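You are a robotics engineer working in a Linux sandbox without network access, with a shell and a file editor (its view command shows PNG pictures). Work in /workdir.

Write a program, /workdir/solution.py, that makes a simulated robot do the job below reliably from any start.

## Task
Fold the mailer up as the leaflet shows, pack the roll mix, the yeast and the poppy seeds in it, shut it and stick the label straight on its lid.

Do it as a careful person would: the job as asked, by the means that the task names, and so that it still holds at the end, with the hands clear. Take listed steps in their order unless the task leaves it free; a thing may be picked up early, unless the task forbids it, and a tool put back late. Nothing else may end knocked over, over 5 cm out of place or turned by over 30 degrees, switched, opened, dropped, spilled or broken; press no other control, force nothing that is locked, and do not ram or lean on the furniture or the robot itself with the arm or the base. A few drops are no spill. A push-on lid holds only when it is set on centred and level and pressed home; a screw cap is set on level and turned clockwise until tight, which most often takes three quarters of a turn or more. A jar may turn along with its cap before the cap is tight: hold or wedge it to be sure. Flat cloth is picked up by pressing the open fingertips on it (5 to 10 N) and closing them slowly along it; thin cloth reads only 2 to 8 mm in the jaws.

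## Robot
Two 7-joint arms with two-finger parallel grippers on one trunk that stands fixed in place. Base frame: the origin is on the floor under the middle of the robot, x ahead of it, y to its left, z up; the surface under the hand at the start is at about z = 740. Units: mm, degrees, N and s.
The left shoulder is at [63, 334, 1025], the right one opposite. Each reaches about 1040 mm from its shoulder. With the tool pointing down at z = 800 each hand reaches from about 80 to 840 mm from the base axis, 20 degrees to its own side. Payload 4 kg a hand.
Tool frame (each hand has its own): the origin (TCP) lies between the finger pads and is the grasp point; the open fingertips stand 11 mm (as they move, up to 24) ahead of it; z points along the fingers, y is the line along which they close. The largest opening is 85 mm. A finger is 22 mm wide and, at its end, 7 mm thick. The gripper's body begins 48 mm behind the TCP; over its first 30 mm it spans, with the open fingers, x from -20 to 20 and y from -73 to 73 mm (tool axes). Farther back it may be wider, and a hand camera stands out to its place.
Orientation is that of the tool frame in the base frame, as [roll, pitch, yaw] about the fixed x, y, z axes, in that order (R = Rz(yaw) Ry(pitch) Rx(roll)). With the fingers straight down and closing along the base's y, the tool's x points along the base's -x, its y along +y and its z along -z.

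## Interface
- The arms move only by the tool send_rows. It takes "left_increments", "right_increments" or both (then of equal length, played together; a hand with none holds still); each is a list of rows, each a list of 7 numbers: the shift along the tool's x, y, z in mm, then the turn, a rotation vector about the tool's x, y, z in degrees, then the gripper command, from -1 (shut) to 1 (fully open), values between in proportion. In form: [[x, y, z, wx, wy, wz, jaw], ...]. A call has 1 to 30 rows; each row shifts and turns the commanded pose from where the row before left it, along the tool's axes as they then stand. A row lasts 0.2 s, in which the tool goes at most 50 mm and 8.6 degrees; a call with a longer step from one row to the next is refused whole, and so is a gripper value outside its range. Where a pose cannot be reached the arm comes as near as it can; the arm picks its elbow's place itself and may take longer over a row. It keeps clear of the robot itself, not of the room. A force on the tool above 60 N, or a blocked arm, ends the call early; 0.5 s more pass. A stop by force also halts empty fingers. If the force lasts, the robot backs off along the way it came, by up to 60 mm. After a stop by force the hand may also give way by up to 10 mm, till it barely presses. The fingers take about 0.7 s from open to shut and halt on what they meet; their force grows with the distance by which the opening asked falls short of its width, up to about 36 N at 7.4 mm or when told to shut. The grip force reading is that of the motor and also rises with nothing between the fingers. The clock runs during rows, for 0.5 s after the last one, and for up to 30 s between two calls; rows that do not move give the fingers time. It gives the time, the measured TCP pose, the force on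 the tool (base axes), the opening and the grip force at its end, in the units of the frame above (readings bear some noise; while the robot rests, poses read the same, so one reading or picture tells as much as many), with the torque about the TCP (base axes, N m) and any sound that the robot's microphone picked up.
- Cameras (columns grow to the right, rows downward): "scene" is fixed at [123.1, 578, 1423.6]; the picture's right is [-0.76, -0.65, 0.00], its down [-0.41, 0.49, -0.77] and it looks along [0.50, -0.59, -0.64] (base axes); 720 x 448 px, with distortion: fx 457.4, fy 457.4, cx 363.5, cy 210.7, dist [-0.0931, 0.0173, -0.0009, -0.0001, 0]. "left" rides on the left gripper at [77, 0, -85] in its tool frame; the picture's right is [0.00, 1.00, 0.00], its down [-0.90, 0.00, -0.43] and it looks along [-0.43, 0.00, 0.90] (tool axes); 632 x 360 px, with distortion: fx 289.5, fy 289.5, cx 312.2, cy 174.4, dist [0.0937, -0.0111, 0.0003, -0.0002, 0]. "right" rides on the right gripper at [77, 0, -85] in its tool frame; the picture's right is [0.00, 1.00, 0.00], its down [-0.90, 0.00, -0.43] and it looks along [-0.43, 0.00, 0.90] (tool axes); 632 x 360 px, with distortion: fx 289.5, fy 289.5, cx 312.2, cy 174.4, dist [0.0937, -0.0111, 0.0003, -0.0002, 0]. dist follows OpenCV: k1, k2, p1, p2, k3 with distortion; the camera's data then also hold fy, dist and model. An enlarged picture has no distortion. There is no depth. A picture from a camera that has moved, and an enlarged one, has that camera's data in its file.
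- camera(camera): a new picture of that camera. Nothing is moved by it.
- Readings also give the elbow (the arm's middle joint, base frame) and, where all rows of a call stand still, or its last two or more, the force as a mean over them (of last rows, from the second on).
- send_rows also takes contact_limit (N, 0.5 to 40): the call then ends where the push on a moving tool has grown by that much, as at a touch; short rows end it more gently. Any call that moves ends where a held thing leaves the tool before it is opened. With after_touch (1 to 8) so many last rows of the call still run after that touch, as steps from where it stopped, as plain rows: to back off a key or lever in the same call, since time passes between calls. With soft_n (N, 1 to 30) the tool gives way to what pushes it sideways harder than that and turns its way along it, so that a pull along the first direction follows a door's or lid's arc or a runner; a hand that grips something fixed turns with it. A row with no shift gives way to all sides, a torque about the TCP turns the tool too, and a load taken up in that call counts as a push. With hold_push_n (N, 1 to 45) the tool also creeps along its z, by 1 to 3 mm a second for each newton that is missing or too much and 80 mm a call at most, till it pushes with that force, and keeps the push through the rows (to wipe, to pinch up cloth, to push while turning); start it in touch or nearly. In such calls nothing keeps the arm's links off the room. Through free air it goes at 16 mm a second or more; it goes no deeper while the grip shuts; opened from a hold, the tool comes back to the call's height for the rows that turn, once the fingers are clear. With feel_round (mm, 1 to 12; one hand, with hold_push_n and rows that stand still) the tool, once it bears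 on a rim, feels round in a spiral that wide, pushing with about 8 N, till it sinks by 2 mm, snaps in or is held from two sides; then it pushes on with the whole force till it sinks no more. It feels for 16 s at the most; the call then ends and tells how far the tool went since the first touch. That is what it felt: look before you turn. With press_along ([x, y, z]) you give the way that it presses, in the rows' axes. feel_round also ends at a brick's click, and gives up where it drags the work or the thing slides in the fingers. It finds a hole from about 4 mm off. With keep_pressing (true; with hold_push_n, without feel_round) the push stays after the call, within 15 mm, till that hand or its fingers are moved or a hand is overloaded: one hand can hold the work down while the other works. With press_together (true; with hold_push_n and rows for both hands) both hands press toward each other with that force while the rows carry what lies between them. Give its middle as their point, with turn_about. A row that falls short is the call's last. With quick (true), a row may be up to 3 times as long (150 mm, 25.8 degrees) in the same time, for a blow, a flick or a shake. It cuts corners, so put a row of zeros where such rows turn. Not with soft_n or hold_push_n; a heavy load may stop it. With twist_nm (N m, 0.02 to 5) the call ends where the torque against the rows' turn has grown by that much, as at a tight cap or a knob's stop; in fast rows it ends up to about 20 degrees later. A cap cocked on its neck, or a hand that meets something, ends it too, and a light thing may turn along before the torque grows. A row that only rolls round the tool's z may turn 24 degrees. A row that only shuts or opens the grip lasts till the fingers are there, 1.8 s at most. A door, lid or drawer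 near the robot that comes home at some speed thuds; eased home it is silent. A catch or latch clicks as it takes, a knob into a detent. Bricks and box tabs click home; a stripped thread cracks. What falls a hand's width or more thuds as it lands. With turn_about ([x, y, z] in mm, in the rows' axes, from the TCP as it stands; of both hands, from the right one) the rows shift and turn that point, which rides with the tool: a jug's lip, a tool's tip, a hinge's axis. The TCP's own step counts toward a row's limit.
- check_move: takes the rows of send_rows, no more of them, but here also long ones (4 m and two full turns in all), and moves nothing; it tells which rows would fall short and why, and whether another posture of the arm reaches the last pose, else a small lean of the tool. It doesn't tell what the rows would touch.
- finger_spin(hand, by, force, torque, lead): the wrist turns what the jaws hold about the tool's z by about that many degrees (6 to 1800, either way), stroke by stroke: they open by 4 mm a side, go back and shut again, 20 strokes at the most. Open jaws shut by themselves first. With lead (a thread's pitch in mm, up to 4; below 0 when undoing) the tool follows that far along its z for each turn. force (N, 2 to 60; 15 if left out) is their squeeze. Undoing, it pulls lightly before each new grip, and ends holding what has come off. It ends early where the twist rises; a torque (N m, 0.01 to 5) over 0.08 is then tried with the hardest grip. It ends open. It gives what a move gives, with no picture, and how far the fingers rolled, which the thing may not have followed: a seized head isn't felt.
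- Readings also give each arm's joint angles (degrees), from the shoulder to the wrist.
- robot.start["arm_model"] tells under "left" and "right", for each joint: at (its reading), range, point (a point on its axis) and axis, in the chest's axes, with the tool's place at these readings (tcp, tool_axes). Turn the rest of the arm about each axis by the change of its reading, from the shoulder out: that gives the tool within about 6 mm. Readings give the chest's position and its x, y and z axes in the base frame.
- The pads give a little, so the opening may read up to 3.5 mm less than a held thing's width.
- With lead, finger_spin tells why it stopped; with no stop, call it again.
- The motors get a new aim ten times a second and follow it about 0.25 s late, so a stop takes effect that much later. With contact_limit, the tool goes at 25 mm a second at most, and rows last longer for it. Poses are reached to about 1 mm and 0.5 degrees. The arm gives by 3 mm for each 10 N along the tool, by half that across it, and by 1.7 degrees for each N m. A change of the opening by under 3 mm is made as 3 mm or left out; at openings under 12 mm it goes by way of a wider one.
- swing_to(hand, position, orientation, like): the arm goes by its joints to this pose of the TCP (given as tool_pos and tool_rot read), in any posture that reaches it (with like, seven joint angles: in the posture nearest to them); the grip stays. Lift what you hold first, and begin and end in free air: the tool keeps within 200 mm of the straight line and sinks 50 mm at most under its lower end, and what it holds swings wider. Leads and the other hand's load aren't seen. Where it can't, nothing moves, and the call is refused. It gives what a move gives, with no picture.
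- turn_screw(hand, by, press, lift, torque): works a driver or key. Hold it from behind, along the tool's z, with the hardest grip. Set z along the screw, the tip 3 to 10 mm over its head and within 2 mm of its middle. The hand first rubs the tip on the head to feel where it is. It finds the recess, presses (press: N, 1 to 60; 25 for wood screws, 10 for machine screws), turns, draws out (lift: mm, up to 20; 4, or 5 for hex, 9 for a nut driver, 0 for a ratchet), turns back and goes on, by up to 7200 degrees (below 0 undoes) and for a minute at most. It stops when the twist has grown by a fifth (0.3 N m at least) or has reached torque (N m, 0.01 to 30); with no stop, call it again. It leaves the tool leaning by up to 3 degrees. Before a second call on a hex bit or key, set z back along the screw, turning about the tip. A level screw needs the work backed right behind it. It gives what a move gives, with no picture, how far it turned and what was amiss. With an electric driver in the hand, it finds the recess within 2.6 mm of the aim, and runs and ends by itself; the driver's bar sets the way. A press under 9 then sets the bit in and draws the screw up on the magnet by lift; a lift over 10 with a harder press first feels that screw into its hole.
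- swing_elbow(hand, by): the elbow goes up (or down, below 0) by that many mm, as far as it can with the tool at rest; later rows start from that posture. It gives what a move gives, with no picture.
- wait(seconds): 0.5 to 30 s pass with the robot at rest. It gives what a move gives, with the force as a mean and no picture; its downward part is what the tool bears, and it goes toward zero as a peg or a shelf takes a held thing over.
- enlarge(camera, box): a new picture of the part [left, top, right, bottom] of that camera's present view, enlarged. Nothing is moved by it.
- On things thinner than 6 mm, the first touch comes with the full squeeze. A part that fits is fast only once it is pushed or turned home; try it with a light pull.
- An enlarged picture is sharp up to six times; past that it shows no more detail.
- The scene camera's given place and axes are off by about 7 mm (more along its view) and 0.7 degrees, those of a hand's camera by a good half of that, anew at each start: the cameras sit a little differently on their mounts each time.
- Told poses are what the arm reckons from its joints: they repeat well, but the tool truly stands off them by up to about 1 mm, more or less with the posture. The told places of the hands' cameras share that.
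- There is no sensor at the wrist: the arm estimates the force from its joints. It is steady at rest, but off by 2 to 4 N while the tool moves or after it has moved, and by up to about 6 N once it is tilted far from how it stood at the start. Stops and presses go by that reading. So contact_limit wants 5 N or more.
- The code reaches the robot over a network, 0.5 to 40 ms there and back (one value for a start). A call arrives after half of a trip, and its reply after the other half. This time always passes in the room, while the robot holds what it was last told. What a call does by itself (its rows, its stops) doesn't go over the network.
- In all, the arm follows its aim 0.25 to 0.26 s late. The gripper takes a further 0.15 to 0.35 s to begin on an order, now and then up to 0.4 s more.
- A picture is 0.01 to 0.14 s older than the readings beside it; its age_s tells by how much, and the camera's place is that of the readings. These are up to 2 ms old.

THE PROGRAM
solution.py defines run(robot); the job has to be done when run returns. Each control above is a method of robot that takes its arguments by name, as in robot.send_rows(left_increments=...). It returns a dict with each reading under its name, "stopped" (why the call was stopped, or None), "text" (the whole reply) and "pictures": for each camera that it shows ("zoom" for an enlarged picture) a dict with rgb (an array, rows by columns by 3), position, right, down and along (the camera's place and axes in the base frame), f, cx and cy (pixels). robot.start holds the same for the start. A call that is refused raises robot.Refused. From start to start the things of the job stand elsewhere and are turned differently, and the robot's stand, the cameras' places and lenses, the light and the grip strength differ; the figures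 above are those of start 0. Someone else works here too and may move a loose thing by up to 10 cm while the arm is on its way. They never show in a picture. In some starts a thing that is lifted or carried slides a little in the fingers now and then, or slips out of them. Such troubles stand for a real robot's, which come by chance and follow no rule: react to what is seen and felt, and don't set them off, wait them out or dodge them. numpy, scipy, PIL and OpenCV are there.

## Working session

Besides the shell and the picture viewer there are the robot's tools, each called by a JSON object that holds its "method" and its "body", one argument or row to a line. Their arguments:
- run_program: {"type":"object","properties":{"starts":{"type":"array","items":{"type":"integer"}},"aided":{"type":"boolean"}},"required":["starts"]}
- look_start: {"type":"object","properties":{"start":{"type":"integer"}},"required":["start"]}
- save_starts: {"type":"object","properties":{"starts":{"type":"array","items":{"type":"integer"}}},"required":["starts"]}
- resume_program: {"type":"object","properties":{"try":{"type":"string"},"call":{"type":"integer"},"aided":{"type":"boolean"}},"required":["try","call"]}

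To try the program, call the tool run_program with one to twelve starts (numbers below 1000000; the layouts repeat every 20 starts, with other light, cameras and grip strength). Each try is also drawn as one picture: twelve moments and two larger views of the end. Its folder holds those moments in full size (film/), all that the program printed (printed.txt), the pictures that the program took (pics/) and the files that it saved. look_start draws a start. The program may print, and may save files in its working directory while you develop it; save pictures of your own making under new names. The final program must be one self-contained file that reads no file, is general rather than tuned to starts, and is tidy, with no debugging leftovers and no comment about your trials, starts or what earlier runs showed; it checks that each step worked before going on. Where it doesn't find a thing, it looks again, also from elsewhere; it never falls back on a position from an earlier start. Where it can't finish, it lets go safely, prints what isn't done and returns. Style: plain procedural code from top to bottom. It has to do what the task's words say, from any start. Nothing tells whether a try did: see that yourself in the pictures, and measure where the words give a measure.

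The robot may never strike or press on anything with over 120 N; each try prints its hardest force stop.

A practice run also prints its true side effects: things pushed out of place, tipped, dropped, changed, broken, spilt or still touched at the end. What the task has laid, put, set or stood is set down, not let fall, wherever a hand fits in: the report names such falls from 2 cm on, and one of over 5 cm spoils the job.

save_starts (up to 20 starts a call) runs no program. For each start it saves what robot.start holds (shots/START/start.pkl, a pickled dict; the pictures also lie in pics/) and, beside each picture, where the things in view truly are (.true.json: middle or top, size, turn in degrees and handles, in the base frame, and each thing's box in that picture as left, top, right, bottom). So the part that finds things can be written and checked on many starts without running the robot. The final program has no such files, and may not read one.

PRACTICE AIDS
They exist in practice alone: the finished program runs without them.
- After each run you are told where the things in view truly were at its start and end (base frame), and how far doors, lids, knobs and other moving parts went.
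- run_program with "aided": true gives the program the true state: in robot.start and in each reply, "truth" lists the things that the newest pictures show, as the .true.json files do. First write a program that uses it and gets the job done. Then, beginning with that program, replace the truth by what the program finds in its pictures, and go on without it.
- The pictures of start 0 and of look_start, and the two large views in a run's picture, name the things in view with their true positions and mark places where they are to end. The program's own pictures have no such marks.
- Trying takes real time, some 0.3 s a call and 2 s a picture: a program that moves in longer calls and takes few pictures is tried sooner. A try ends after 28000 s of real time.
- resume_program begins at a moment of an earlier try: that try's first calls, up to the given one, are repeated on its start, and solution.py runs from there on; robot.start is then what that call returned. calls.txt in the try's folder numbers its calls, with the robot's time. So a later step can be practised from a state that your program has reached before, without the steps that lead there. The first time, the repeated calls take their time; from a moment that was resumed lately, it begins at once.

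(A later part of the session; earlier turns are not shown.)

```bash
cd /workdir
cd dev; cat > core.py <<'EOF'
import numpy as np
import cv2
from scipy.optimize import least_squares
from scipy.spatial.transform import Rotation

X, Y, Z = np.eye(3)
HANDS = {1: 'right', -1: 'left'}
JOINT_LIMITS = np.array([175, 126, 175, 145, 175, 117, 175.])
state = {}


class Failed(Exception):
    """A step did not work and cannot be put right."""


def vec(*values):
    return np.array(values, float)


def unit(v):
    v = np.asarray(v, float)
    return v / np.linalg.norm(v)


def turn(axis, degrees):
    return Rotation.from_rotvec(unit(axis) * np.radians(degrees)).as_matrix()


def sin(degrees):
    return np.sin(np.radians(degrees))


def cos(degrees):
    return np.cos(np.radians(degrees))


def wrap(degrees, period=360):
    return (degrees + period / 2) % period - period / 2


# ---------------------------------------------------------------- the arms

def measured(s):
    reply, name = state['reply'], HANDS[s]
    return (np.array(reply[name + '_tool_pos'], float),
            Rotation.from_euler('xyz', reply[name + '_tool_rot'], degrees=True).as_matrix())


def force(s):
    return np.array(state['reply'][HANDS[s] + '_wrist_force'], float)


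def opening(s):
    return state['reply'][HANDS[s] + '_gripper_width']


def begin(robot):
    state.clear()
    state.update(robot=robot, reply=robot.start, table=740.0)
    state['aim'] = {s: measured(s) for s in HANDS}
    state['jaw'] = {s: float(np.clip(opening(s), 0, 85)) for s in HANDS}


def tip_length(width):
    """How far the fingertips stand ahead of the tool's origin at an opening."""
    return np.sqrt(57.5 ** 2 - (width / 2 - 5.5) ** 2) - 33.2


def blend(a, b, k):
    swing = Rotation.from_matrix(a[1].T @ b[1]).as_rotvec()
    return a[0] + (b[0] - a[0]) * k, a[1] @ Rotation.from_rotvec(swing * k).as_matrix()


def row_count(a, b, step, angle):
    swing = np.degrees(Rotation.from_matrix(a[1].T @ b[1]).magnitude())
    return int(np.ceil(max(1, np.linalg.norm(b[0] - a[0]) / step, swing / angle) - 1e-6))


def send(tracks, **options):
    """Play one pose per row. A hand without a track gets rows that stand still, so that it keeps its push."""
    count = max(len(track) for track in tracks.values())
    for first in range(0, count, 30):
        rows, ends = {}, {}
        for s, name in HANDS.items():
            a, rows[name + '_increments'] = state['aim'][s], []
            for i in range(first, min(count, first + 30)):
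                b = tracks[s][i] if s in tracks else a
                row = [*(a[1].T @ (b[0] - a[0])), *Rotation.from_matrix(a[1].T @ b[1]).as_rotvec(degrees=True)]
                rows[name + '_increments'].append([round(float(x), 5) for x in row] + [state['jaw'][s] / 42.5 - 1])
                a = b
            ends[s] = a
        reply = state['reply'] = state['robot'].send_rows(**rows, **options)
        trace(reply)
        if reply['stopped'] or 'out of reach' in reply['text']:
            for s in tracks:
                state['aim'][s] = measured(s)
            return False
        state['aim'].update(ends)
    return True


def move_both(ways, step=40, angle=8, **options):
    """Take each hand through its list of poses; the lists are equally long and played together."""
    tracks = {s: [] for s in ways}
    for i in range(len(next(iter(ways.values())))):
        starts = {s: ways[s][i - 1] if i else state['aim'][s] for s in ways}
        count = max(row_count(starts[s], ways[s][i], step, angle) for s in ways)
        for s in ways:
            tracks[s] += [blend(starts[s], ways[s][i], (k + 1) / count) for k in range(count)]
    return send(tracks, **options)


def move(s, *poses, **options):
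    return move_both({s: poses}, **options)


def shift(s, by, **options):
    position, axes = state['aim'][s]
    return move(s, (position + by, axes), **options)


def stay(seconds):
    return send({1: [state['aim'][1]] * max(1, round(seconds / 0.2))})


def set_jaw(s, width):
    state['jaw'][s] = float(width)
    stay(1.2)


def posture(s, pose, swivel):
    """Joint angles for a tool pose with the elbow swung outward by so many degrees, or None."""
    position, axes = pose
    shoulder = vec(60, -330 * s, 1025)
    wrist = position - 309.5 * axes[:, 2]
    span = np.linalg.norm(wrist - shoulder)
    if not 250 < span < 730:
        return None
    line = (wrist - shoulder) / span
    along = (420.8 ** 2 - 314.3 ** 2 + span ** 2) / (2 * span)
    elbow = shoulder + along * line + np.sqrt(420.8 ** 2 - along ** 2) * (turn(line, s * swivel) @ unit(Z - line * line[2]))
    frame, angles = np.eye(3), []
    for link in (elbow - shoulder, wrist - elbow, axes[:, 2]):
        x, y, z = frame.T @ unit(link)
        about_z, about_y = np.degrees(np.arctan2(y, x)), np.degrees(np.arccos(np.clip(z, -1, 1)))
        frame = frame @ turn(Z, about_z) @ turn(Y, about_y)
        angles += [about_z, about_y]
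    x, y, _ = -frame.T @ axes[:, 0]
    return vec(*angles, np.degrees(np.arctan2(y, x))) * [s, 1, -s, 1, -s, 1, -s]


def best_swivel(s, poses):
    """The elbow's place that keeps the joints farthest from their ends through these poses, and that margin."""
    best = (-np.inf, 20, -180)
    for swivel in range(-20, 71, 10):
        joints = [posture(s, pose, swivel) for pose in poses]
        if any(q is None for q in joints):
            continue
        margin = (JOINT_LIMITS - np.abs(np.unwrap(joints, period=360, axis=0))).min()
        best = max(best, (min(margin, 20) - 0.2 * abs(swivel - 20), swivel, margin))
    return best[1:]


def swing(s, *poses):
    """Go by the joints to the first pose, in a posture that also suits the others."""
    position, axes = poses[0]
    swivel, margin = best_swivel(s, poses)
    like = posture(s, poses[0], swivel)
    if like is None:
        raise Failed('a pose is out of reach')
    state['reply'] = state['robot'].swing_to(
        hand=HANDS[s], position=position.tolist(), like=like.tolist(),
        orientation=Rotation.from_matrix(axes).as_euler('xyz', degrees=True).tolist())
    trace(state['reply'], f'swing {s} sw {swivel} margin {margin:.0f}' if margin < 12 else None)
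    state['aim'][s] = poses[0]


# ---------------------------------------------------------------- poses in the mailer's frame
# u points to the mailer's right, v to its back (the lid), z up; the origin is on the table under the base's middle.

def set_mailer(x, y, yaw):
    state['origin'], state['frame'] = vec(x, y, state['table']), turn(Z, yaw)


def to_world(point):
    return state['origin'] + state['frame'] @ np.asarray(point, float)


def to_mailer(point):
    return state['frame'].T @ (point - state['origin'])


def stance(camera, lean_u=0, lean_v=0):
    """Tool axes: the hand leans from its fingertips toward +u and +v by these angles, its camera stands out that way."""
    z = -unit([np.tan(np.radians(lean_u)), np.tan(np.radians(lean_v)), 1])
    x = unit(np.asarray(camera, float) - z * (z @ camera))
    return np.column_stack([x, np.cross(z, x), z])


def spot(axes, width=0, lead=None):
    """The middle of the fingertips in the tool's frame, or the middle of their edge that faces a direction."""
    point = vec(0, 0, tip_length(width))
    if lead is not None:
        x, y, _ = axes.T @ np.asarray(lead, float)
        point += [11 * np.sign(x), 0, 0] if abs(x) > abs(y) else [0, (7 + width / 2) * np.sign(y), 0]
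    return point


def at(point, axes, width=0, lead=None):
    world = state['frame'] @ axes
    return to_world(point) - world @ spot(axes, width, lead), world


def tip(s, width=0, lead=None):
    position, axes = measured(s)
    return to_mailer(position + axes @ spot(state['frame'].T @ axes, width, lead))


def push(s):
    """The force with which a hand pushes, in the mailer's frame."""
    return -state['frame'].T @ force(s)


def park_pose(s, axes):
    return vec(400, np.clip(state['origin'][1] - s * 330, -520, 520), state['table'] + 290), axes


def prepare(s, width, *poses):
    """Turn a hand at its parking place into the stance of the work to come."""
    rest = park_pose(s, poses[0][1])
    state['jaw'][s] = float(width)
    position, axes = state['aim'][s]
    move(s, (vec(*position[:2], max(position[2], rest[0][2] - 100)), axes), (rest[0], axes))
    swing(s, rest, *poses)


def above(pose, height):
    return pose[0] + Z * height, pose[1]


def press_down(s, newtons):
    """Press the fingertips, which stand just over the work, straight down on it."""
    stay(0.4)
    free = force(s)
    inward = unit((vec(60, -330 * s, 0) - state['aim'][s][0]) * [1, 1, 0])
    shift(s, -Z * 10 + inward * 2, step=5)
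    for _ in range(6):
        load = force(s) - free
        missing = newtons - load[2]
        if abs(missing) < 3 and np.hypot(*load[:2]) < 3:
            return
        depth = np.clip(missing / 2.2, -8, 9)
        shift(s, -Z * depth + inward * depth * 0.3 + load * [0.25, 0.25, 0], step=4)
EOF
cat > devtools.py <<'EOF'


# ---------------------------------------------------------------- DEV
import time as _time
np.set_printoptions(suppress=True, linewidth=200, precision=1)
def trace(r, extra=None):
    rem = [l[:170] for l in r['text'].split('\n') if not l.startswith(('time', 'left_', 'right_', 'chest', 'left joints', 'right joints'))]
    if extra: rem.append(extra)
    if rem: print('  !', r['time'], rem)
def truth(*cams):
    T = {}
    for c in cams or ('scene',):
        T.update({t['name']: t for t in state['robot'].camera(camera=c)['truth']})
    return T
def short(n): return ''.join(w[0] for w in n.split()[1:]).upper()
def angles(T): return ' '.join(f"{short(n)}={t['now']:.0f}" for n, t in sorted(T.items()) if 'now' in t and abs(t['now']) > 1.5)
def true_mailer():
    t = truth()['mailer']; set_mailer(t['centre'][0], t['centre'][1], t['yaw'])
def log(tag, *cams, snap=False):
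    T = truth(*cams); m = T['mailer']; r = state['reply']
    print(tag, r['time'], 'R', tip(1, state['jaw'][1]), np.round(push(1)), 'L', tip(-1, state['jaw'][-1]), np.round(push(-1)), '|', angles(T), '|', to_mailer(np.array(m['centre'])).round(), m['yaw'], m['tilt'])
    if snap: shot(tag)
    return T
def shot(tag, size=230, point=(0, 20, 60)):
    from PIL import Image
    p = state['robot'].start['pictures']['scene'] if 'scene' in state['robot'].start['pictures'] else state['robot'].camera(camera='scene')['pictures']['scene']
    d = to_world(point) - p['position']; z = d @ p['along']
    x, y, w = p['cx'] + p['f'] * (d @ p['right']) / z, p['cy'] + p['f'] * (d @ p['down']) / z, p['f'] * size / z
    x, y = np.clip(x, w, 720 - w), np.clip(y, w * .625, 448 - w * .625)
    r = state['robot'].enlarge(camera='scene', box=[int(x - w), int(y - w * .625), int(x + w), int(y + w * .625)])
    state['n'] = state.get('n', 0) + 1
    Image.fromarray(r['pictures']['zoom']['rgb']).save(f"s{state['n']:02d}_{tag}.png")
EOF
cat > fold.py <<'EOF'


# ---------------------------------------------------------------- folding

def slide_mailer(goal, yaw):
    """Slide and turn the flat blank under two fingertips."""
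    s = 1
    axes = stance([0, -1, 0])
    start = (*state['origin'][:2], np.degrees(np.arctan2(state['frame'][1, 0], state['frame'][0, 0])))
    down = at([0, 40, 7], axes, 85)
    prepare(s, 85, down)
    move(s, above(down, 120), down)
    press_down(s, 14)
    log('pressed')
    position, held = state['aim'][s]
    pivot = to_world([0, 40, 0])
    set_mailer(*goal, yaw)
    move(s, (position + to_world([0, 40, 0]) - pivot, turn(Z, yaw - start[2]) @ held), step=15, angle=5)
    log('slid')
    shift(s, Z * 100, step=20)


def hold(s, point, axes, width=0, newtons=40):
    down = at(point, axes, width)
    low = 3 + 11 * abs(axes[2, 0]) + (7 + width / 2) * abs(axes[2, 1]) + 3
    prepare(s, width, down)
    move(s, above(down, 150), above(down, low))
    press_down(s, newtons)


def lift_edge(s, edge, inward, reach, camera, preload=6):
    """Raise a flat panel by the friction of a fingertip on its edge, then lean the finger and slip it underneath."""
    edge, inward = np.asarray(edge, float), np.asarray(inward, float)

    def pose(depth, height, lean):
        return at(edge + inward * depth + Z * height, stance(camera, *(-lean * inward[:2])), lead=inward)

    move(s, pose(-10, 120, -3), pose(-10, 20, -3))
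    move(s, pose(-8, -2, -3), step=10)
    move(s, pose(4, -2, -3), step=4)
    found = (tip(s, lead=inward) - edge) @ inward
    move(s, pose(found + preload, -2, -3), step=4)
    log(f'edge {found:.1f}')
    way = [(8, 0), (16, 8), (24, 20), (32, 32), (40, 45)]
    move(s, *[pose(found + preload + reach - np.sqrt(reach ** 2 - z ** 2), z, lean) for z, lean in way], step=8, angle=6)
    log('lifted', snap=True)
    sag = reach - np.sqrt(reach ** 2 - 40 ** 2)
    move(s, pose(found + sag + 28, 26, 45), step=6)
    log('under', snap=True)


def raise_long_walls():
    u = 28
    prepare(1, 0, at([u, -125, 0], stance([1, 0, 0])), at([u, -100, 40], stance([1, 0, 0], 0, -45)))
    hold(-1, [u - 5, 92, 0], stance([-1, 0, 0], -20, 12))
    log('held')
    true_mailer()
    lift_edge(1, [u, -116, 0], Y, 175, [1, 0, 0])

    def flip(a, r=150):
        return at([u, 59 - r * cos(a) - 2 * sin(a), r * sin(a)], stance([1, 0, 0], 0, min(-35, a / 3 - 52)), lead=Y)
    for a in (20, 40, 60, 80, 90):
        move(1, *[flip(b) for b in (a - 10, a)], step=15)
        log(f'flip{a}', snap=a > 50)
    move(1, *[flip(b) for b in range(80, 9, -10)], step=20)
    log('back', snap=True)
EOF
cat > e1.py <<'EOF'

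def run(robot):
    t0 = _time.time()
    begin(robot)
    true_mailer()
    slide_mailer([410, 60], -90)
    log('free'); true_mailer()
    raise_long_walls()
    print('real', _time.time() - t0)
EOF
cat > mk.sh <<'EOF'
#!/bin/sh
cd /workdir/dev; cat core.py devtools.py fold.py ${1:-e1.py} > ../solution.py; python3 -m py_compile ../solution.py; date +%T
EOF
chmod +x mk.sh; ./mk.sh
```

```text
13:59:01
```

{"method": "run_program", "body": {
  "starts": [1],
  "aided": true
}}

```text
start 1: the program ran to its end; ended at 66 s after 51 calls; force stops 0; side effects: kit box back is still touched; picture: runs/020_start1/film.png
truly, at the start (base frame, mm): mailer middle [401.0, 103.0, 741.0], turned -104.0 degrees; roll mix middle [614.0, 396.0, 756.0], turned -65.0 degrees; mailer inside top [405.0, 102.0, 743.0], turned -104.0 degrees; yeast middle [407.0, 440.0, 750.0], turned -83.0 degrees; poppy seeds middle [559.0, 270.0, 750.0], turned 98.0 degrees; label middle [534.0, -235.0, 815.0], turned -78.0 degrees; mailer right back ear middle [456.0, -36.0, 741.0], turned to 0.0 degrees (shut 90.0, open 0.0); mailer right lid wing middle [546.0, -44.0, 741.0], turned to 0.0 degrees (shut 90.0, open 0.0); mailer right wall top middle [363.0, -53.0, 741.0], turned to 0.0 degrees (shut 90.0, open 0.0); mailer right outer wall middle [370.0, -21.0, 741.0], turned to -0.0 degrees (shut 90.0, open 0.0); mailer right inner wall middle [355.0, -84.0, 741.0], turned to 0.0 degrees (shut 90.0, open 0.0); label feeder middle [569.0, -227.0, 777.0], turned -78.0 degrees; mailer back wall middle [486.0, 82.0, 741.0], turned to -0.0 degrees (shut 90.0, open 0.0); mailer lid middle [570.0, 61.0, 741.0], turned to -0.0 degrees (shut 90.0, open 0.0); mailer right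 front ear middle [288.0, 6.0, 741.0], turned to -0.0 degrees (shut 90.0, open 0.0); mailer left inner wall middle [446.0, 289.0, 741.0], turned to 0.0 degrees (shut 90.0, open 0.0)
truly, at the end (base frame, mm): mailer middle [407.0, 78.0, 742.0], turned -100.0 degrees; roll mix middle [614.0, 396.0, 756.0], turned -65.0 degrees; mailer inside top [411.0, 77.0, 743.0], turned -100.0 degrees; yeast middle [407.0, 440.0, 750.0], turned -83.0 degrees; poppy seeds middle [559.0, 270.0, 750.0], turned 98.0 degrees; mailer back wall middle [494.0, 62.0, 741.0], turned to -0.0 degrees (shut 90.0, open 0.0); mailer lid middle [579.0, 47.0, 742.0], turned to 0.1 degrees (shut 90.0, open 0.0); mailer right back ear middle [471.0, -57.0, 742.0], turned to 0.3 degrees (shut 90.0, open 0.0); mailer right lid wing middle [560.0, -60.0, 742.0], turned to 0.1 degrees (shut 90.0, open 0.0); mailer left back ear middle [514.0, 181.0, 742.0], turned to 0.1 degrees (shut 90.0, open 0.0); mailer left lid wing middle [599.0, 153.0, 742.0], turned to 0.1 degrees (shut 90.0, open 0.0); mailer right outer wall middle [384.0, -47.0, 742.0], turned to 0.7 degrees (shut 90.0, open 0.0); mailer front wall middle [322.0, 93.0, 751.0], turned to 18.4 degrees (shut 90.0, open 0.0); mailer tuck flap middle [660.0, 32.0, 742.0], turned to -0.0 degrees (shut 90.0, open 0.0); mailer left outer wall middle [430.0, 203.0, 742.0], turned to 0.7 degrees (shut 90.0, open 0.0); mailer right front ear middle [301.0, -26.0, 750.0], turned to 0.0 degrees (shut 90.0, open 0.0)
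truly, parts that move: mailer right back ear turns from 90 (shut) to 0 (open) degrees: 0 at the start, 0 to 0.3 on the way, 0.3 at the end; mailer right lid wing turns from 90 (shut) to 0 (open) degrees: 0 at the start, 0 to 0.1 on the way, 0.1 at the end; mailer right wall top turns from 90 (shut) to 0 (open) degrees: 0 at the start, 0 to 0 on the way, -0 at the end; mailer right outer wall turns from 90 (shut) to 0 (open) degrees: -0 at the start, -0 to 1.7 on the way, 0.7 at the end; mailer right inner wall turns from 90 (shut) to 0 (open) degrees: 0 at the start, 0 to 0 on the way, -0 at the end; mailer back wall turns from 90 (shut) to 0 (open) degrees: -0 at the start, -0 to 9.5 on the way, -0 at the end; mailer lid turns from 90 (shut) to 0 (open) degrees: -0 at the start, -0 to 0.1 on the way, 0.1 at the end; mailer right front ear turns from 90 (shut) to 0 (open) degrees: -0 at the start, -0 to -0 on the way, 0 at the end
14.1 R [-2.4 38.7  1.7] [ 4.  0. -8.] L [-385.1   48.7  317.5] [-1.  0. -0.] |  | [-20.  -5.   1.] -100.0 0
  ! 15.2 ['stopped in row 3 (right hand): the held thing left the tool; the commanded pose is now the measured one']
free 15.2 R [ 2.3 37.6 35.3] [1. 1. 2.] L [-385.1   48.9  317.5] [-1.  0. -1.] |  | [-18.  -5.   2.] -100.0 0
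  ! 31.3 ['swing 1 sw -20 margin -50']
held 46.4 R [325.9  51.8 265.6] [-1. -1.  2.] L [22.6 90.8  5.4] [  1.   1. -38.] |  | [0. 0. 2.] -100.0 0
edge -0.0 52.6 R [  28.  -122.9   -0.2] [ 0.  5. -4.] L [22.6 90.8  5.4] [  1.   0. -38.] |  | [0. 0. 2.] -100.0 0
  ! 56.0 ["right hand out of reach, approached as far as the arm can: row 7 (row 7: the arm would meet the robot's body; short by 2.0 mm and 6.0 degrees)"]
lifted 56.0 R [  27.3 -119.4   21.4] [1. 6. 2.] L [22.6 90.9  5.4] [  1.   0. -38.] | BW=7 FW=3 | [0. 0. 8.] -100.0 7
  ! 57.0 ["right hand out of reach, approached as far as the arm can: row 1 (row 1: the arm would meet the robot's body; short by 6.0 mm and 6.0 degrees)"]
under 57.0 R [  27.4 -119.4   21.4] [1. 6. 2.] L [22.7 90.9  5.4] [  1.   0. -38.] | BW=7 FW=3 | [0. 0. 8.] -100.0 7
  ! 58.0 ["right hand out of reach, approached as far as the arm can: row 1 (row 1: the arm would meet the robot's body; short by 4.0 mm and 7.0 degrees)"]
flip20 58.0 R [  27.4 -119.4   21.4] [1. 6. 2.] L [22.7 90.9  5.4] [  1.   0. -38.] | BW=7 FW=3 | [0. 0. 8.] -100.0 7
  ! 58.7 ["right hand out of reach, approached as far as the arm can: row 1 (row 1: the arm would meet the robot's body; short by 14.0 mm and 5.0 degrees)"]
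flip40 58.7 R [  27.4 -119.4   21.4] [1. 6. 2.] L [22.7 90.9  5.4] [  1.   0. -38.] | BW=7 FW=3 | [0. 0. 8.] -100.0 7
  ! 59.6 ["right hand out of reach, approached as far as the arm can: row 2 (row 2: the arm would meet the robot's body; short by 11.0 mm and 2.0 degrees)"]
flip60 59.6 R [  27.6 -115.4   34.7] [-2. 17. -1.] L [22.7 91.   5.4] [  1.  -0. -38.] | BW=10 FW=8 ROW=2 | [-0.  1. 11.] -100.0 10
flip80 62.8 R [ 29.7  34.9 145.8] [-2.  1.  2.] L [22.4 92.6  5.5] [  0.  -1. -37.] |  | [-0.  2.  2.] -100.0 0
flip90 64.2 R [ 30.3  60.8 148.6] [-1.  0.  3.] L [22.4 92.6  5.5] [  0.  -1. -37.] |  | [-0.  2.  2.] -100.0 0
  ! 66.2 ["right hand out of reach, approached as far as the arm can: row 6 (row 6: the arm would meet the robot's body; short by 13.0 mm and 0.0 degrees)"]
back 66.2 R [ 29.8  -2.1 133. ] [-0. -1.  1.] L [22.4 92.6  5.5] [  0.  -1. -37.] | FW=18 | [-0.  2.  2.] -100.0 0
real 91.62160062789917
```

```bash
cd /workdir; ls; ls dev runs; cat dev/mk.sh; cat dev/core.py
```

```text
__pycache__
dev
pics
runs
shots
solution.py
start0
dev:
core.py
devtools.py
e1.py
fold.py
geo.py
grip.py
lib0.py
mk.sh
mont.py

runs:
002_start3
003_start3
004_start3
005_start4
006_start1
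007_start1
008_start1
009_start1
010_start13
011_start13
012_start13
013_start13
014_start13
015_start13
016_start13
017_start13
018_start13
019_start13
020_start1
#!/bin/sh
cd /workdir/dev; cat core.py devtools.py fold.py ${1:-e1.py} > ../solution.py; python3 -m py_compile ../solution.py; date +%T
import numpy as np
import cv2
from scipy.optimize import least_squares
from scipy.spatial.transform import Rotation

X, Y, Z = np.eye(3)
HANDS = {1: 'right', -1: 'left'}
JOINT_LIMITS = np.array([175, 126, 175, 145, 175, 117, 175.])
state = {}


class Failed(Exception):
    """A step did not work and cannot be put right."""


def vec(*values):
    return np.array(values, float)


def unit(v):
    v = np.asarray(v, float)
    return v / np.linalg.norm(v)


def turn(axis, degrees):
    return Rotation.from_rotvec(unit(axis) * np.radians(degrees)).as_matrix()


def sin(degrees):
    return np.sin(np.radians(degrees))


def cos(degrees):
    return np.cos(np.radians(degrees))


def wrap(degrees, period=360):
    return (degrees + period / 2) % period - period / 2


# ---------------------------------------------------------------- the arms

def measured(s):
    reply, name = state['reply'], HANDS[s]
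    return (np.array(reply[name + '_tool_pos'], float),
            Rotation.from_euler('xyz', reply[name + '_tool_rot'], degrees=True).as_matrix())


def force(s):
    return np.array(state['reply'][HANDS[s] + '_wrist_force'], float)


def opening(s):
    return state['reply'][HANDS[s] + '_gripper_width']


def begin(robot):
    state.clear()
    state.update(robot=robot, reply=robot.start, table=740.0)
    state['aim'] = {s: measured(s) for s in HANDS}
    state['jaw'] = {s: float(np.clip(opening(s), 0, 85)) for s in HANDS}


def tip_length(width):
    """How far the fingertips stand ahead of the tool's origin at an opening."""
    return np.sqrt(57.5 ** 2 - (width / 2 - 5.5) ** 2) - 33.2


def blend(a, b, k):
    swing = Rotation.from_matrix(a[1].T @ b[1]).as_rotvec()
    return a[0] + (b[0] - a[0]) * k, a[1] @ Rotation.from_rotvec(swing * k).as_matrix()


def row_count(a, b, step, angle):
    swing = np.degrees(Rotation.from_matrix(a[1].T @ b[1]).magnitude())
    return int(np.ceil(max(1, np.linalg.norm(b[0] - a[0]) / step, swing / angle) - 1e-6))


def send(tracks, **options):
    """Play one pose per row. A hand without a track gets rows that stand still, so that it keeps its push."""
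    count = max(len(track) for track in tracks.values())
    for first in range(0, count, 30):
        rows, ends = {}, {}
        for s, name in HANDS.items():
            a, rows[name + '_increments'] = state['aim'][s], []
            for i in range(first, min(count, first + 30)):
                b = tracks[s][i] if s in tracks else a
                row = [*(a[1].T @ (b[0] - a[0])), *Rotation.from_matrix(a[1].T @ b[1]).as_rotvec(degrees=True)]
                rows[name + '_increments'].append([round(float(x), 5) for x in row] + [state['jaw'][s] / 42.5 - 1])
                a = b
            ends[s] = a
        reply = state['reply'] = state['robot'].send_rows(**rows, **options)
        trace(reply)
        if reply['stopped'] or 'out of reach' in reply['text']:
            for s in tracks:
                state['aim'][s] = measured(s)
            return False
        state['aim'].update(ends)
    return True


def move_both(ways, step=40, angle=8, **options):
    """Take each hand through its list of poses; the lists are equally long and played together."""
    tracks = {s: [] for s in ways}
    for i in range(len(next(iter(ways.values())))):
        starts = {s: ways[s][i - 1] if i else state['aim'][s] for s in ways}
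        count = max(row_count(starts[s], ways[s][i], step, angle) for s in ways)
        for s in ways:
            tracks[s] += [blend(starts[s], ways[s][i], (k + 1) / count) for k in range(count)]
    return send(tracks, **options)


def move(s, *poses, **options):
    return move_both({s: poses}, **options)


def shift(s, by, **options):
    position, axes = state['aim'][s]
    return move(s, (position + by, axes), **options)


def stay(seconds):
    return send({1: [state['aim'][1]] * max(1, round(seconds / 0.2))})


def set_jaw(s, width):
    state['jaw'][s] = float(width)
    stay(1.2)


def posture(s, pose, swivel):
    """Joint angles for a tool pose with the elbow swung outward by so many degrees, or None."""
    position, axes = pose
    shoulder = vec(60, -330 * s, 1025)
    wrist = position - 309.5 * axes[:, 2]
    span = np.linalg.norm(wrist - shoulder)
    if not 250 < span < 730:
        return None
    line = (wrist - shoulder) / span
    along = (420.8 ** 2 - 314.3 ** 2 + span ** 2) / (2 * span)
    elbow = shoulder + along * line + np.sqrt(420.8 ** 2 - along ** 2) * (turn(line, s * swivel) @ unit(Z - line * line[2]))
    frame, angles = np.eye(3), []
    for link in (elbow - shoulder, wrist - elbow, axes[:, 2]):
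        x, y, z = frame.T @ unit(link)
        about_z, about_y = np.degrees(np.arctan2(y, x)), np.degrees(np.arccos(np.clip(z, -1, 1)))
        frame = frame @ turn(Z, about_z) @ turn(Y, about_y)
        angles += [about_z, about_y]
    x, y, _ = -frame.T @ axes[:, 0]
    return vec(*angles, np.degrees(np.arctan2(y, x))) * [s, 1, -s, 1, -s, 1, -s]


def best_swivel(s, poses):
    """The elbow's place that keeps the joints farthest from their ends through these poses, and that margin."""
    best = (-np.inf, 20, -180)
    for swivel in range(-20, 71, 10):
        joints = [posture(s, pose, swivel) for pose in poses]
        if any(q is None for q in joints):
            continue
        margin = (JOINT_LIMITS - np.abs(np.unwrap(joints, period=360, axis=0))).min()
        best = max(best, (min(margin, 20) - 0.2 * abs(swivel - 20), swivel, margin))
    return best[1:]


def swing(s, *poses):
    """Go by the joints to the first pose, in a posture that also suits the others."""
    position, axes = poses[0]
    swivel, margin = best_swivel(s, poses)
    like = posture(s, poses[0], swivel)
    if like is None:
        raise Failed('a pose is out of reach')
    state['reply'] = state['robot'].swing_to(
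        hand=HANDS[s], position=position.tolist(), like=like.tolist(),
        orientation=Rotation.from_matrix(axes).as_euler('xyz', degrees=True).tolist())
    trace(state['reply'], f'swing {s} sw {swivel} margin {margin:.0f}' if margin < 12 else None)
    state['aim'][s] = poses[0]


# ---------------------------------------------------------------- poses in the mailer's frame
# u points to the mailer's right, v to its back (the lid), z up; the origin is on the table under the base's middle.

def set_mailer(x, y, yaw):
    state['origin'], state['frame'] = vec(x, y, state['table']), turn(Z, yaw)


def to_world(point):
    return state['origin'] + state['frame'] @ np.asarray(point, float)


def to_mailer(point):
    return state['frame'].T @ (point - state['origin'])


def stance(camera, lean_u=0, lean_v=0):
    """Tool axes: the hand leans from its fingertips toward +u and +v by these angles, its camera stands out that way."""
    z = -unit([np.tan(np.radians(lean_u)), np.tan(np.radians(lean_v)), 1])
    x = unit(np.asarray(camera, float) - z * (z @ camera))
    return np.column_stack([x, np.cross(z, x), z])


def spot(axes, width=0, lead=None):
    """The middle of the fingertips in the tool's frame, or the middle of their edge that faces a direction."""
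    point = vec(0, 0, tip_length(width))
    if lead is not None:
        x, y, _ = axes.T @ np.asarray(lead, float)
        point += [11 * np.sign(x), 0, 0] if abs(x) > abs(y) else [0, (7 + width / 2) * np.sign(y), 0]
    return point


def at(point, axes, width=0, lead=None):
    world = state['frame'] @ axes
    return to_world(point) - world @ spot(axes, width, lead), world


def tip(s, width=0, lead=None):
    position, axes = measured(s)
    return to_mailer(position + axes @ spot(state['frame'].T @ axes, width, lead))


def push(s):
    """The force with which a hand pushes, in the mailer's frame."""
    return -state['frame'].T @ force(s)


def park_pose(s, axes):
    return vec(400, np.clip(state['origin'][1] - s * 330, -520, 520), state['table'] + 290), axes


def prepare(s, width, *poses):
    """Turn a hand at its parking place into the stance of the work to come."""
    rest = park_pose(s, poses[0][1])
    state['jaw'][s] = float(width)
    position, axes = state['aim'][s]
    move(s, (vec(*position[:2], max(position[2], rest[0][2] - 100)), axes), (rest[0], axes))
    swing(s, rest, *poses)


def above(pose, height):
    return pose[0] + Z * height, pose[1]


def press_down(s, newtons):
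    """Press the fingertips, which stand just over the work, straight down on it."""
    stay(0.4)
    free = force(s)
    inward = unit((vec(60, -330 * s, 0) - state['aim'][s][0]) * [1, 1, 0])
    shift(s, -Z * 10 + inward * 2, step=5)
    for _ in range(6):
        load = force(s) - free
        missing = newtons - load[2]
        if abs(missing) < 3 and np.hypot(*load[:2]) < 3:
            return
        depth = np.clip(missing / 2.2, -8, 9)
        shift(s, -Z * depth + inward * depth * 0.3 + load * [0.25, 0.25, 0], step=4)
```

```bash
cd /workdir; cat dev/devtools.py; cat dev/fold.py; cat dev/e1.py; cat dev/mont.py
```

```text
# ---------------------------------------------------------------- DEV
import time as _time
np.set_printoptions(suppress=True, linewidth=200, precision=1)
def trace(r, extra=None):
    rem = [l[:170] for l in r['text'].split('\n') if not l.startswith(('time', 'left_', 'right_', 'chest', 'left joints', 'right joints'))]
    if extra: rem.append(extra)
    if rem: print('  !', r['time'], rem)
def truth(*cams):
    T = {}
    for c in cams or ('scene',):
        T.update({t['name']: t for t in state['robot'].camera(camera=c)['truth']})
    return T
def short(n): return ''.join(w[0] for w in n.split()[1:]).upper()
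def angles(T): return ' '.join(f"{short(n)}={t['now']:.0f}" for n, t in sorted(T.items()) if 'now' in t and abs(t['now']) > 1.5)
def true_mailer():
    t = truth()['mailer']; set_mailer(t['centre'][0], t['centre'][1], t['yaw'])
def log(tag, *cams, snap=False):
    T = truth(*cams); m = T['mailer']; r = state['reply']
    print(tag, r['time'], 'R', tip(1, state['jaw'][1]), np.round(push(1)), 'L', tip(-1, state['jaw'][-1]), np.round(push(-1)), '|', angles(T), '|', to_mailer(np.array(m['centre'])).round(), m['yaw'], m['tilt'])
    if snap: shot(tag)
    return T
def shot(tag, size=230, point=(0, 20, 60)):
    from PIL import Image
    p = state['robot'].start['pictures']['scene'] if 'scene' in state['robot'].start['pictures'] else state['robot'].camera(camera='scene')['pictures']['scene']
    d = to_world(point) - p['position']; z = d @ p['along']
    x, y, w = p['cx'] + p['f'] * (d @ p['right']) / z, p['cy'] + p['f'] * (d @ p['down']) / z, p['f'] * size / z
    x, y = np.clip(x, w, 720 - w), np.clip(y, w * .625, 448 - w * .625)
    r = state['robot'].enlarge(camera='scene', box=[int(x - w), int(y - w * .625), int(x + w), int(y + w * .625)])
    state['n'] = state.get('n', 0) + 1
    Image.fromarray(r['pictures']['zoom']['rgb']).save(f"s{state['n']:02d}_{tag}.png")


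# ---------------------------------------------------------------- folding

def slide_mailer(goal, yaw):
    """Slide and turn the flat blank under two fingertips."""
    s = 1
    axes = stance([0, -1, 0])
    start = (*state['origin'][:2], np.degrees(np.arctan2(state['frame'][1, 0], state['frame'][0, 0])))
    down = at([0, 40, 7], axes, 85)
    prepare(s, 85, down)
    move(s, above(down, 120), down)
    press_down(s, 14)
    log('pressed')
    position, held = state['aim'][s]
    pivot = to_world([0, 40, 0])
    set_mailer(*goal, yaw)
    move(s, (position + to_world([0, 40, 0]) - pivot, turn(Z, yaw - start[2]) @ held), step=15, angle=5)
    log('slid')
    shift(s, Z * 100, step=20)


def hold(s, point, axes, width=0, newtons=40):
    down = at(point, axes, width)
    low = 3 + 11 * abs(axes[2, 0]) + (7 + width / 2) * abs(axes[2, 1]) + 3
    prepare(s, width, down)
    move(s, above(down, 150), above(down, low))
    press_down(s, newtons)


def lift_edge(s, edge, inward, reach, camera, preload=6):
    """Raise a flat panel by the friction of a fingertip on its edge, then lean the finger and slip it underneath."""
    edge, inward = np.asarray(edge, float), np.asarray(inward, float)

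    def pose(depth, height, lean):
        return at(edge + inward * depth + Z * height, stance(camera, *(-lean * inward[:2])), lead=inward)

    move(s, pose(-10, 120, -3), pose(-10, 20, -3))
    move(s, pose(-8, -2, -3), step=10)
    move(s, pose(4, -2, -3), step=4)
    found = (tip(s, lead=inward) - edge) @ inward
    move(s, pose(found + preload, -2, -3), step=4)
    log(f'edge {found:.1f}')
    way = [(8, 0), (16, 8), (24, 20), (32, 32), (40, 45)]
    move(s, *[pose(found + preload + reach - np.sqrt(reach ** 2 - z ** 2), z, lean) for z, lean in way], step=8, angle=6)
    log('lifted', snap=True)
    sag = reach - np.sqrt(reach ** 2 - 40 ** 2)
    move(s, pose(found + sag + 28, 26, 45), step=6)
    log('under', snap=True)


def raise_long_walls():
    u = 28
    prepare(1, 0, at([u, -125, 0], stance([1, 0, 0])), at([u, -100, 40], stance([1, 0, 0], 0, -45)))
    hold(-1, [u - 5, 92, 0], stance([-1, 0, 0], -20, 12))
    log('held')
    true_mailer()
    lift_edge(1, [u, -116, 0], Y, 175, [1, 0, 0])

    def flip(a, r=150):
        return at([u, 59 - r * cos(a) - 2 * sin(a), r * sin(a)], stance([1, 0, 0], 0, min(-35, a / 3 - 52)), lead=Y)
    for a in (20, 40, 60, 80, 90):
        move(1, *[flip(b) for b in (a - 10, a)], step=15)
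        log(f'flip{a}', snap=a > 50)
    move(1, *[flip(b) for b in range(80, 9, -10)], step=20)
    log('back', snap=True)

def run(robot):
    t0 = _time.time()
    begin(robot)
    true_mailer()
    slide_mailer([410, 60], -90)
    log('free'); true_mailer()
    raise_long_walls()
    print('real', _time.time() - t0)
import sys,glob
from PIL import Image, ImageDraw
# usage: mont.py cols width files...
cols=int(sys.argv[1]); w=int(sys.argv[2]); fs=sys.argv[3:]
ims=[Image.open(f).convert('RGB') for f in fs]
ims=[i.resize((w,int(i.height*w/i.width)),Image.LANCZOS) for i in ims]
h=max(i.height for i in ims)
W=Image.new('RGB',(w*cols,h*((len(ims)+cols-1)//cols)))
for k,i in enumerate(ims):
    ImageDraw.Draw(i).text((3,3),fs[k].split('/')[-1][:-4],fill=(255,0,0))
    W.paste(i,(w*(k%cols),h*(k//cols)))
W.save('/tmp/a.png')
```

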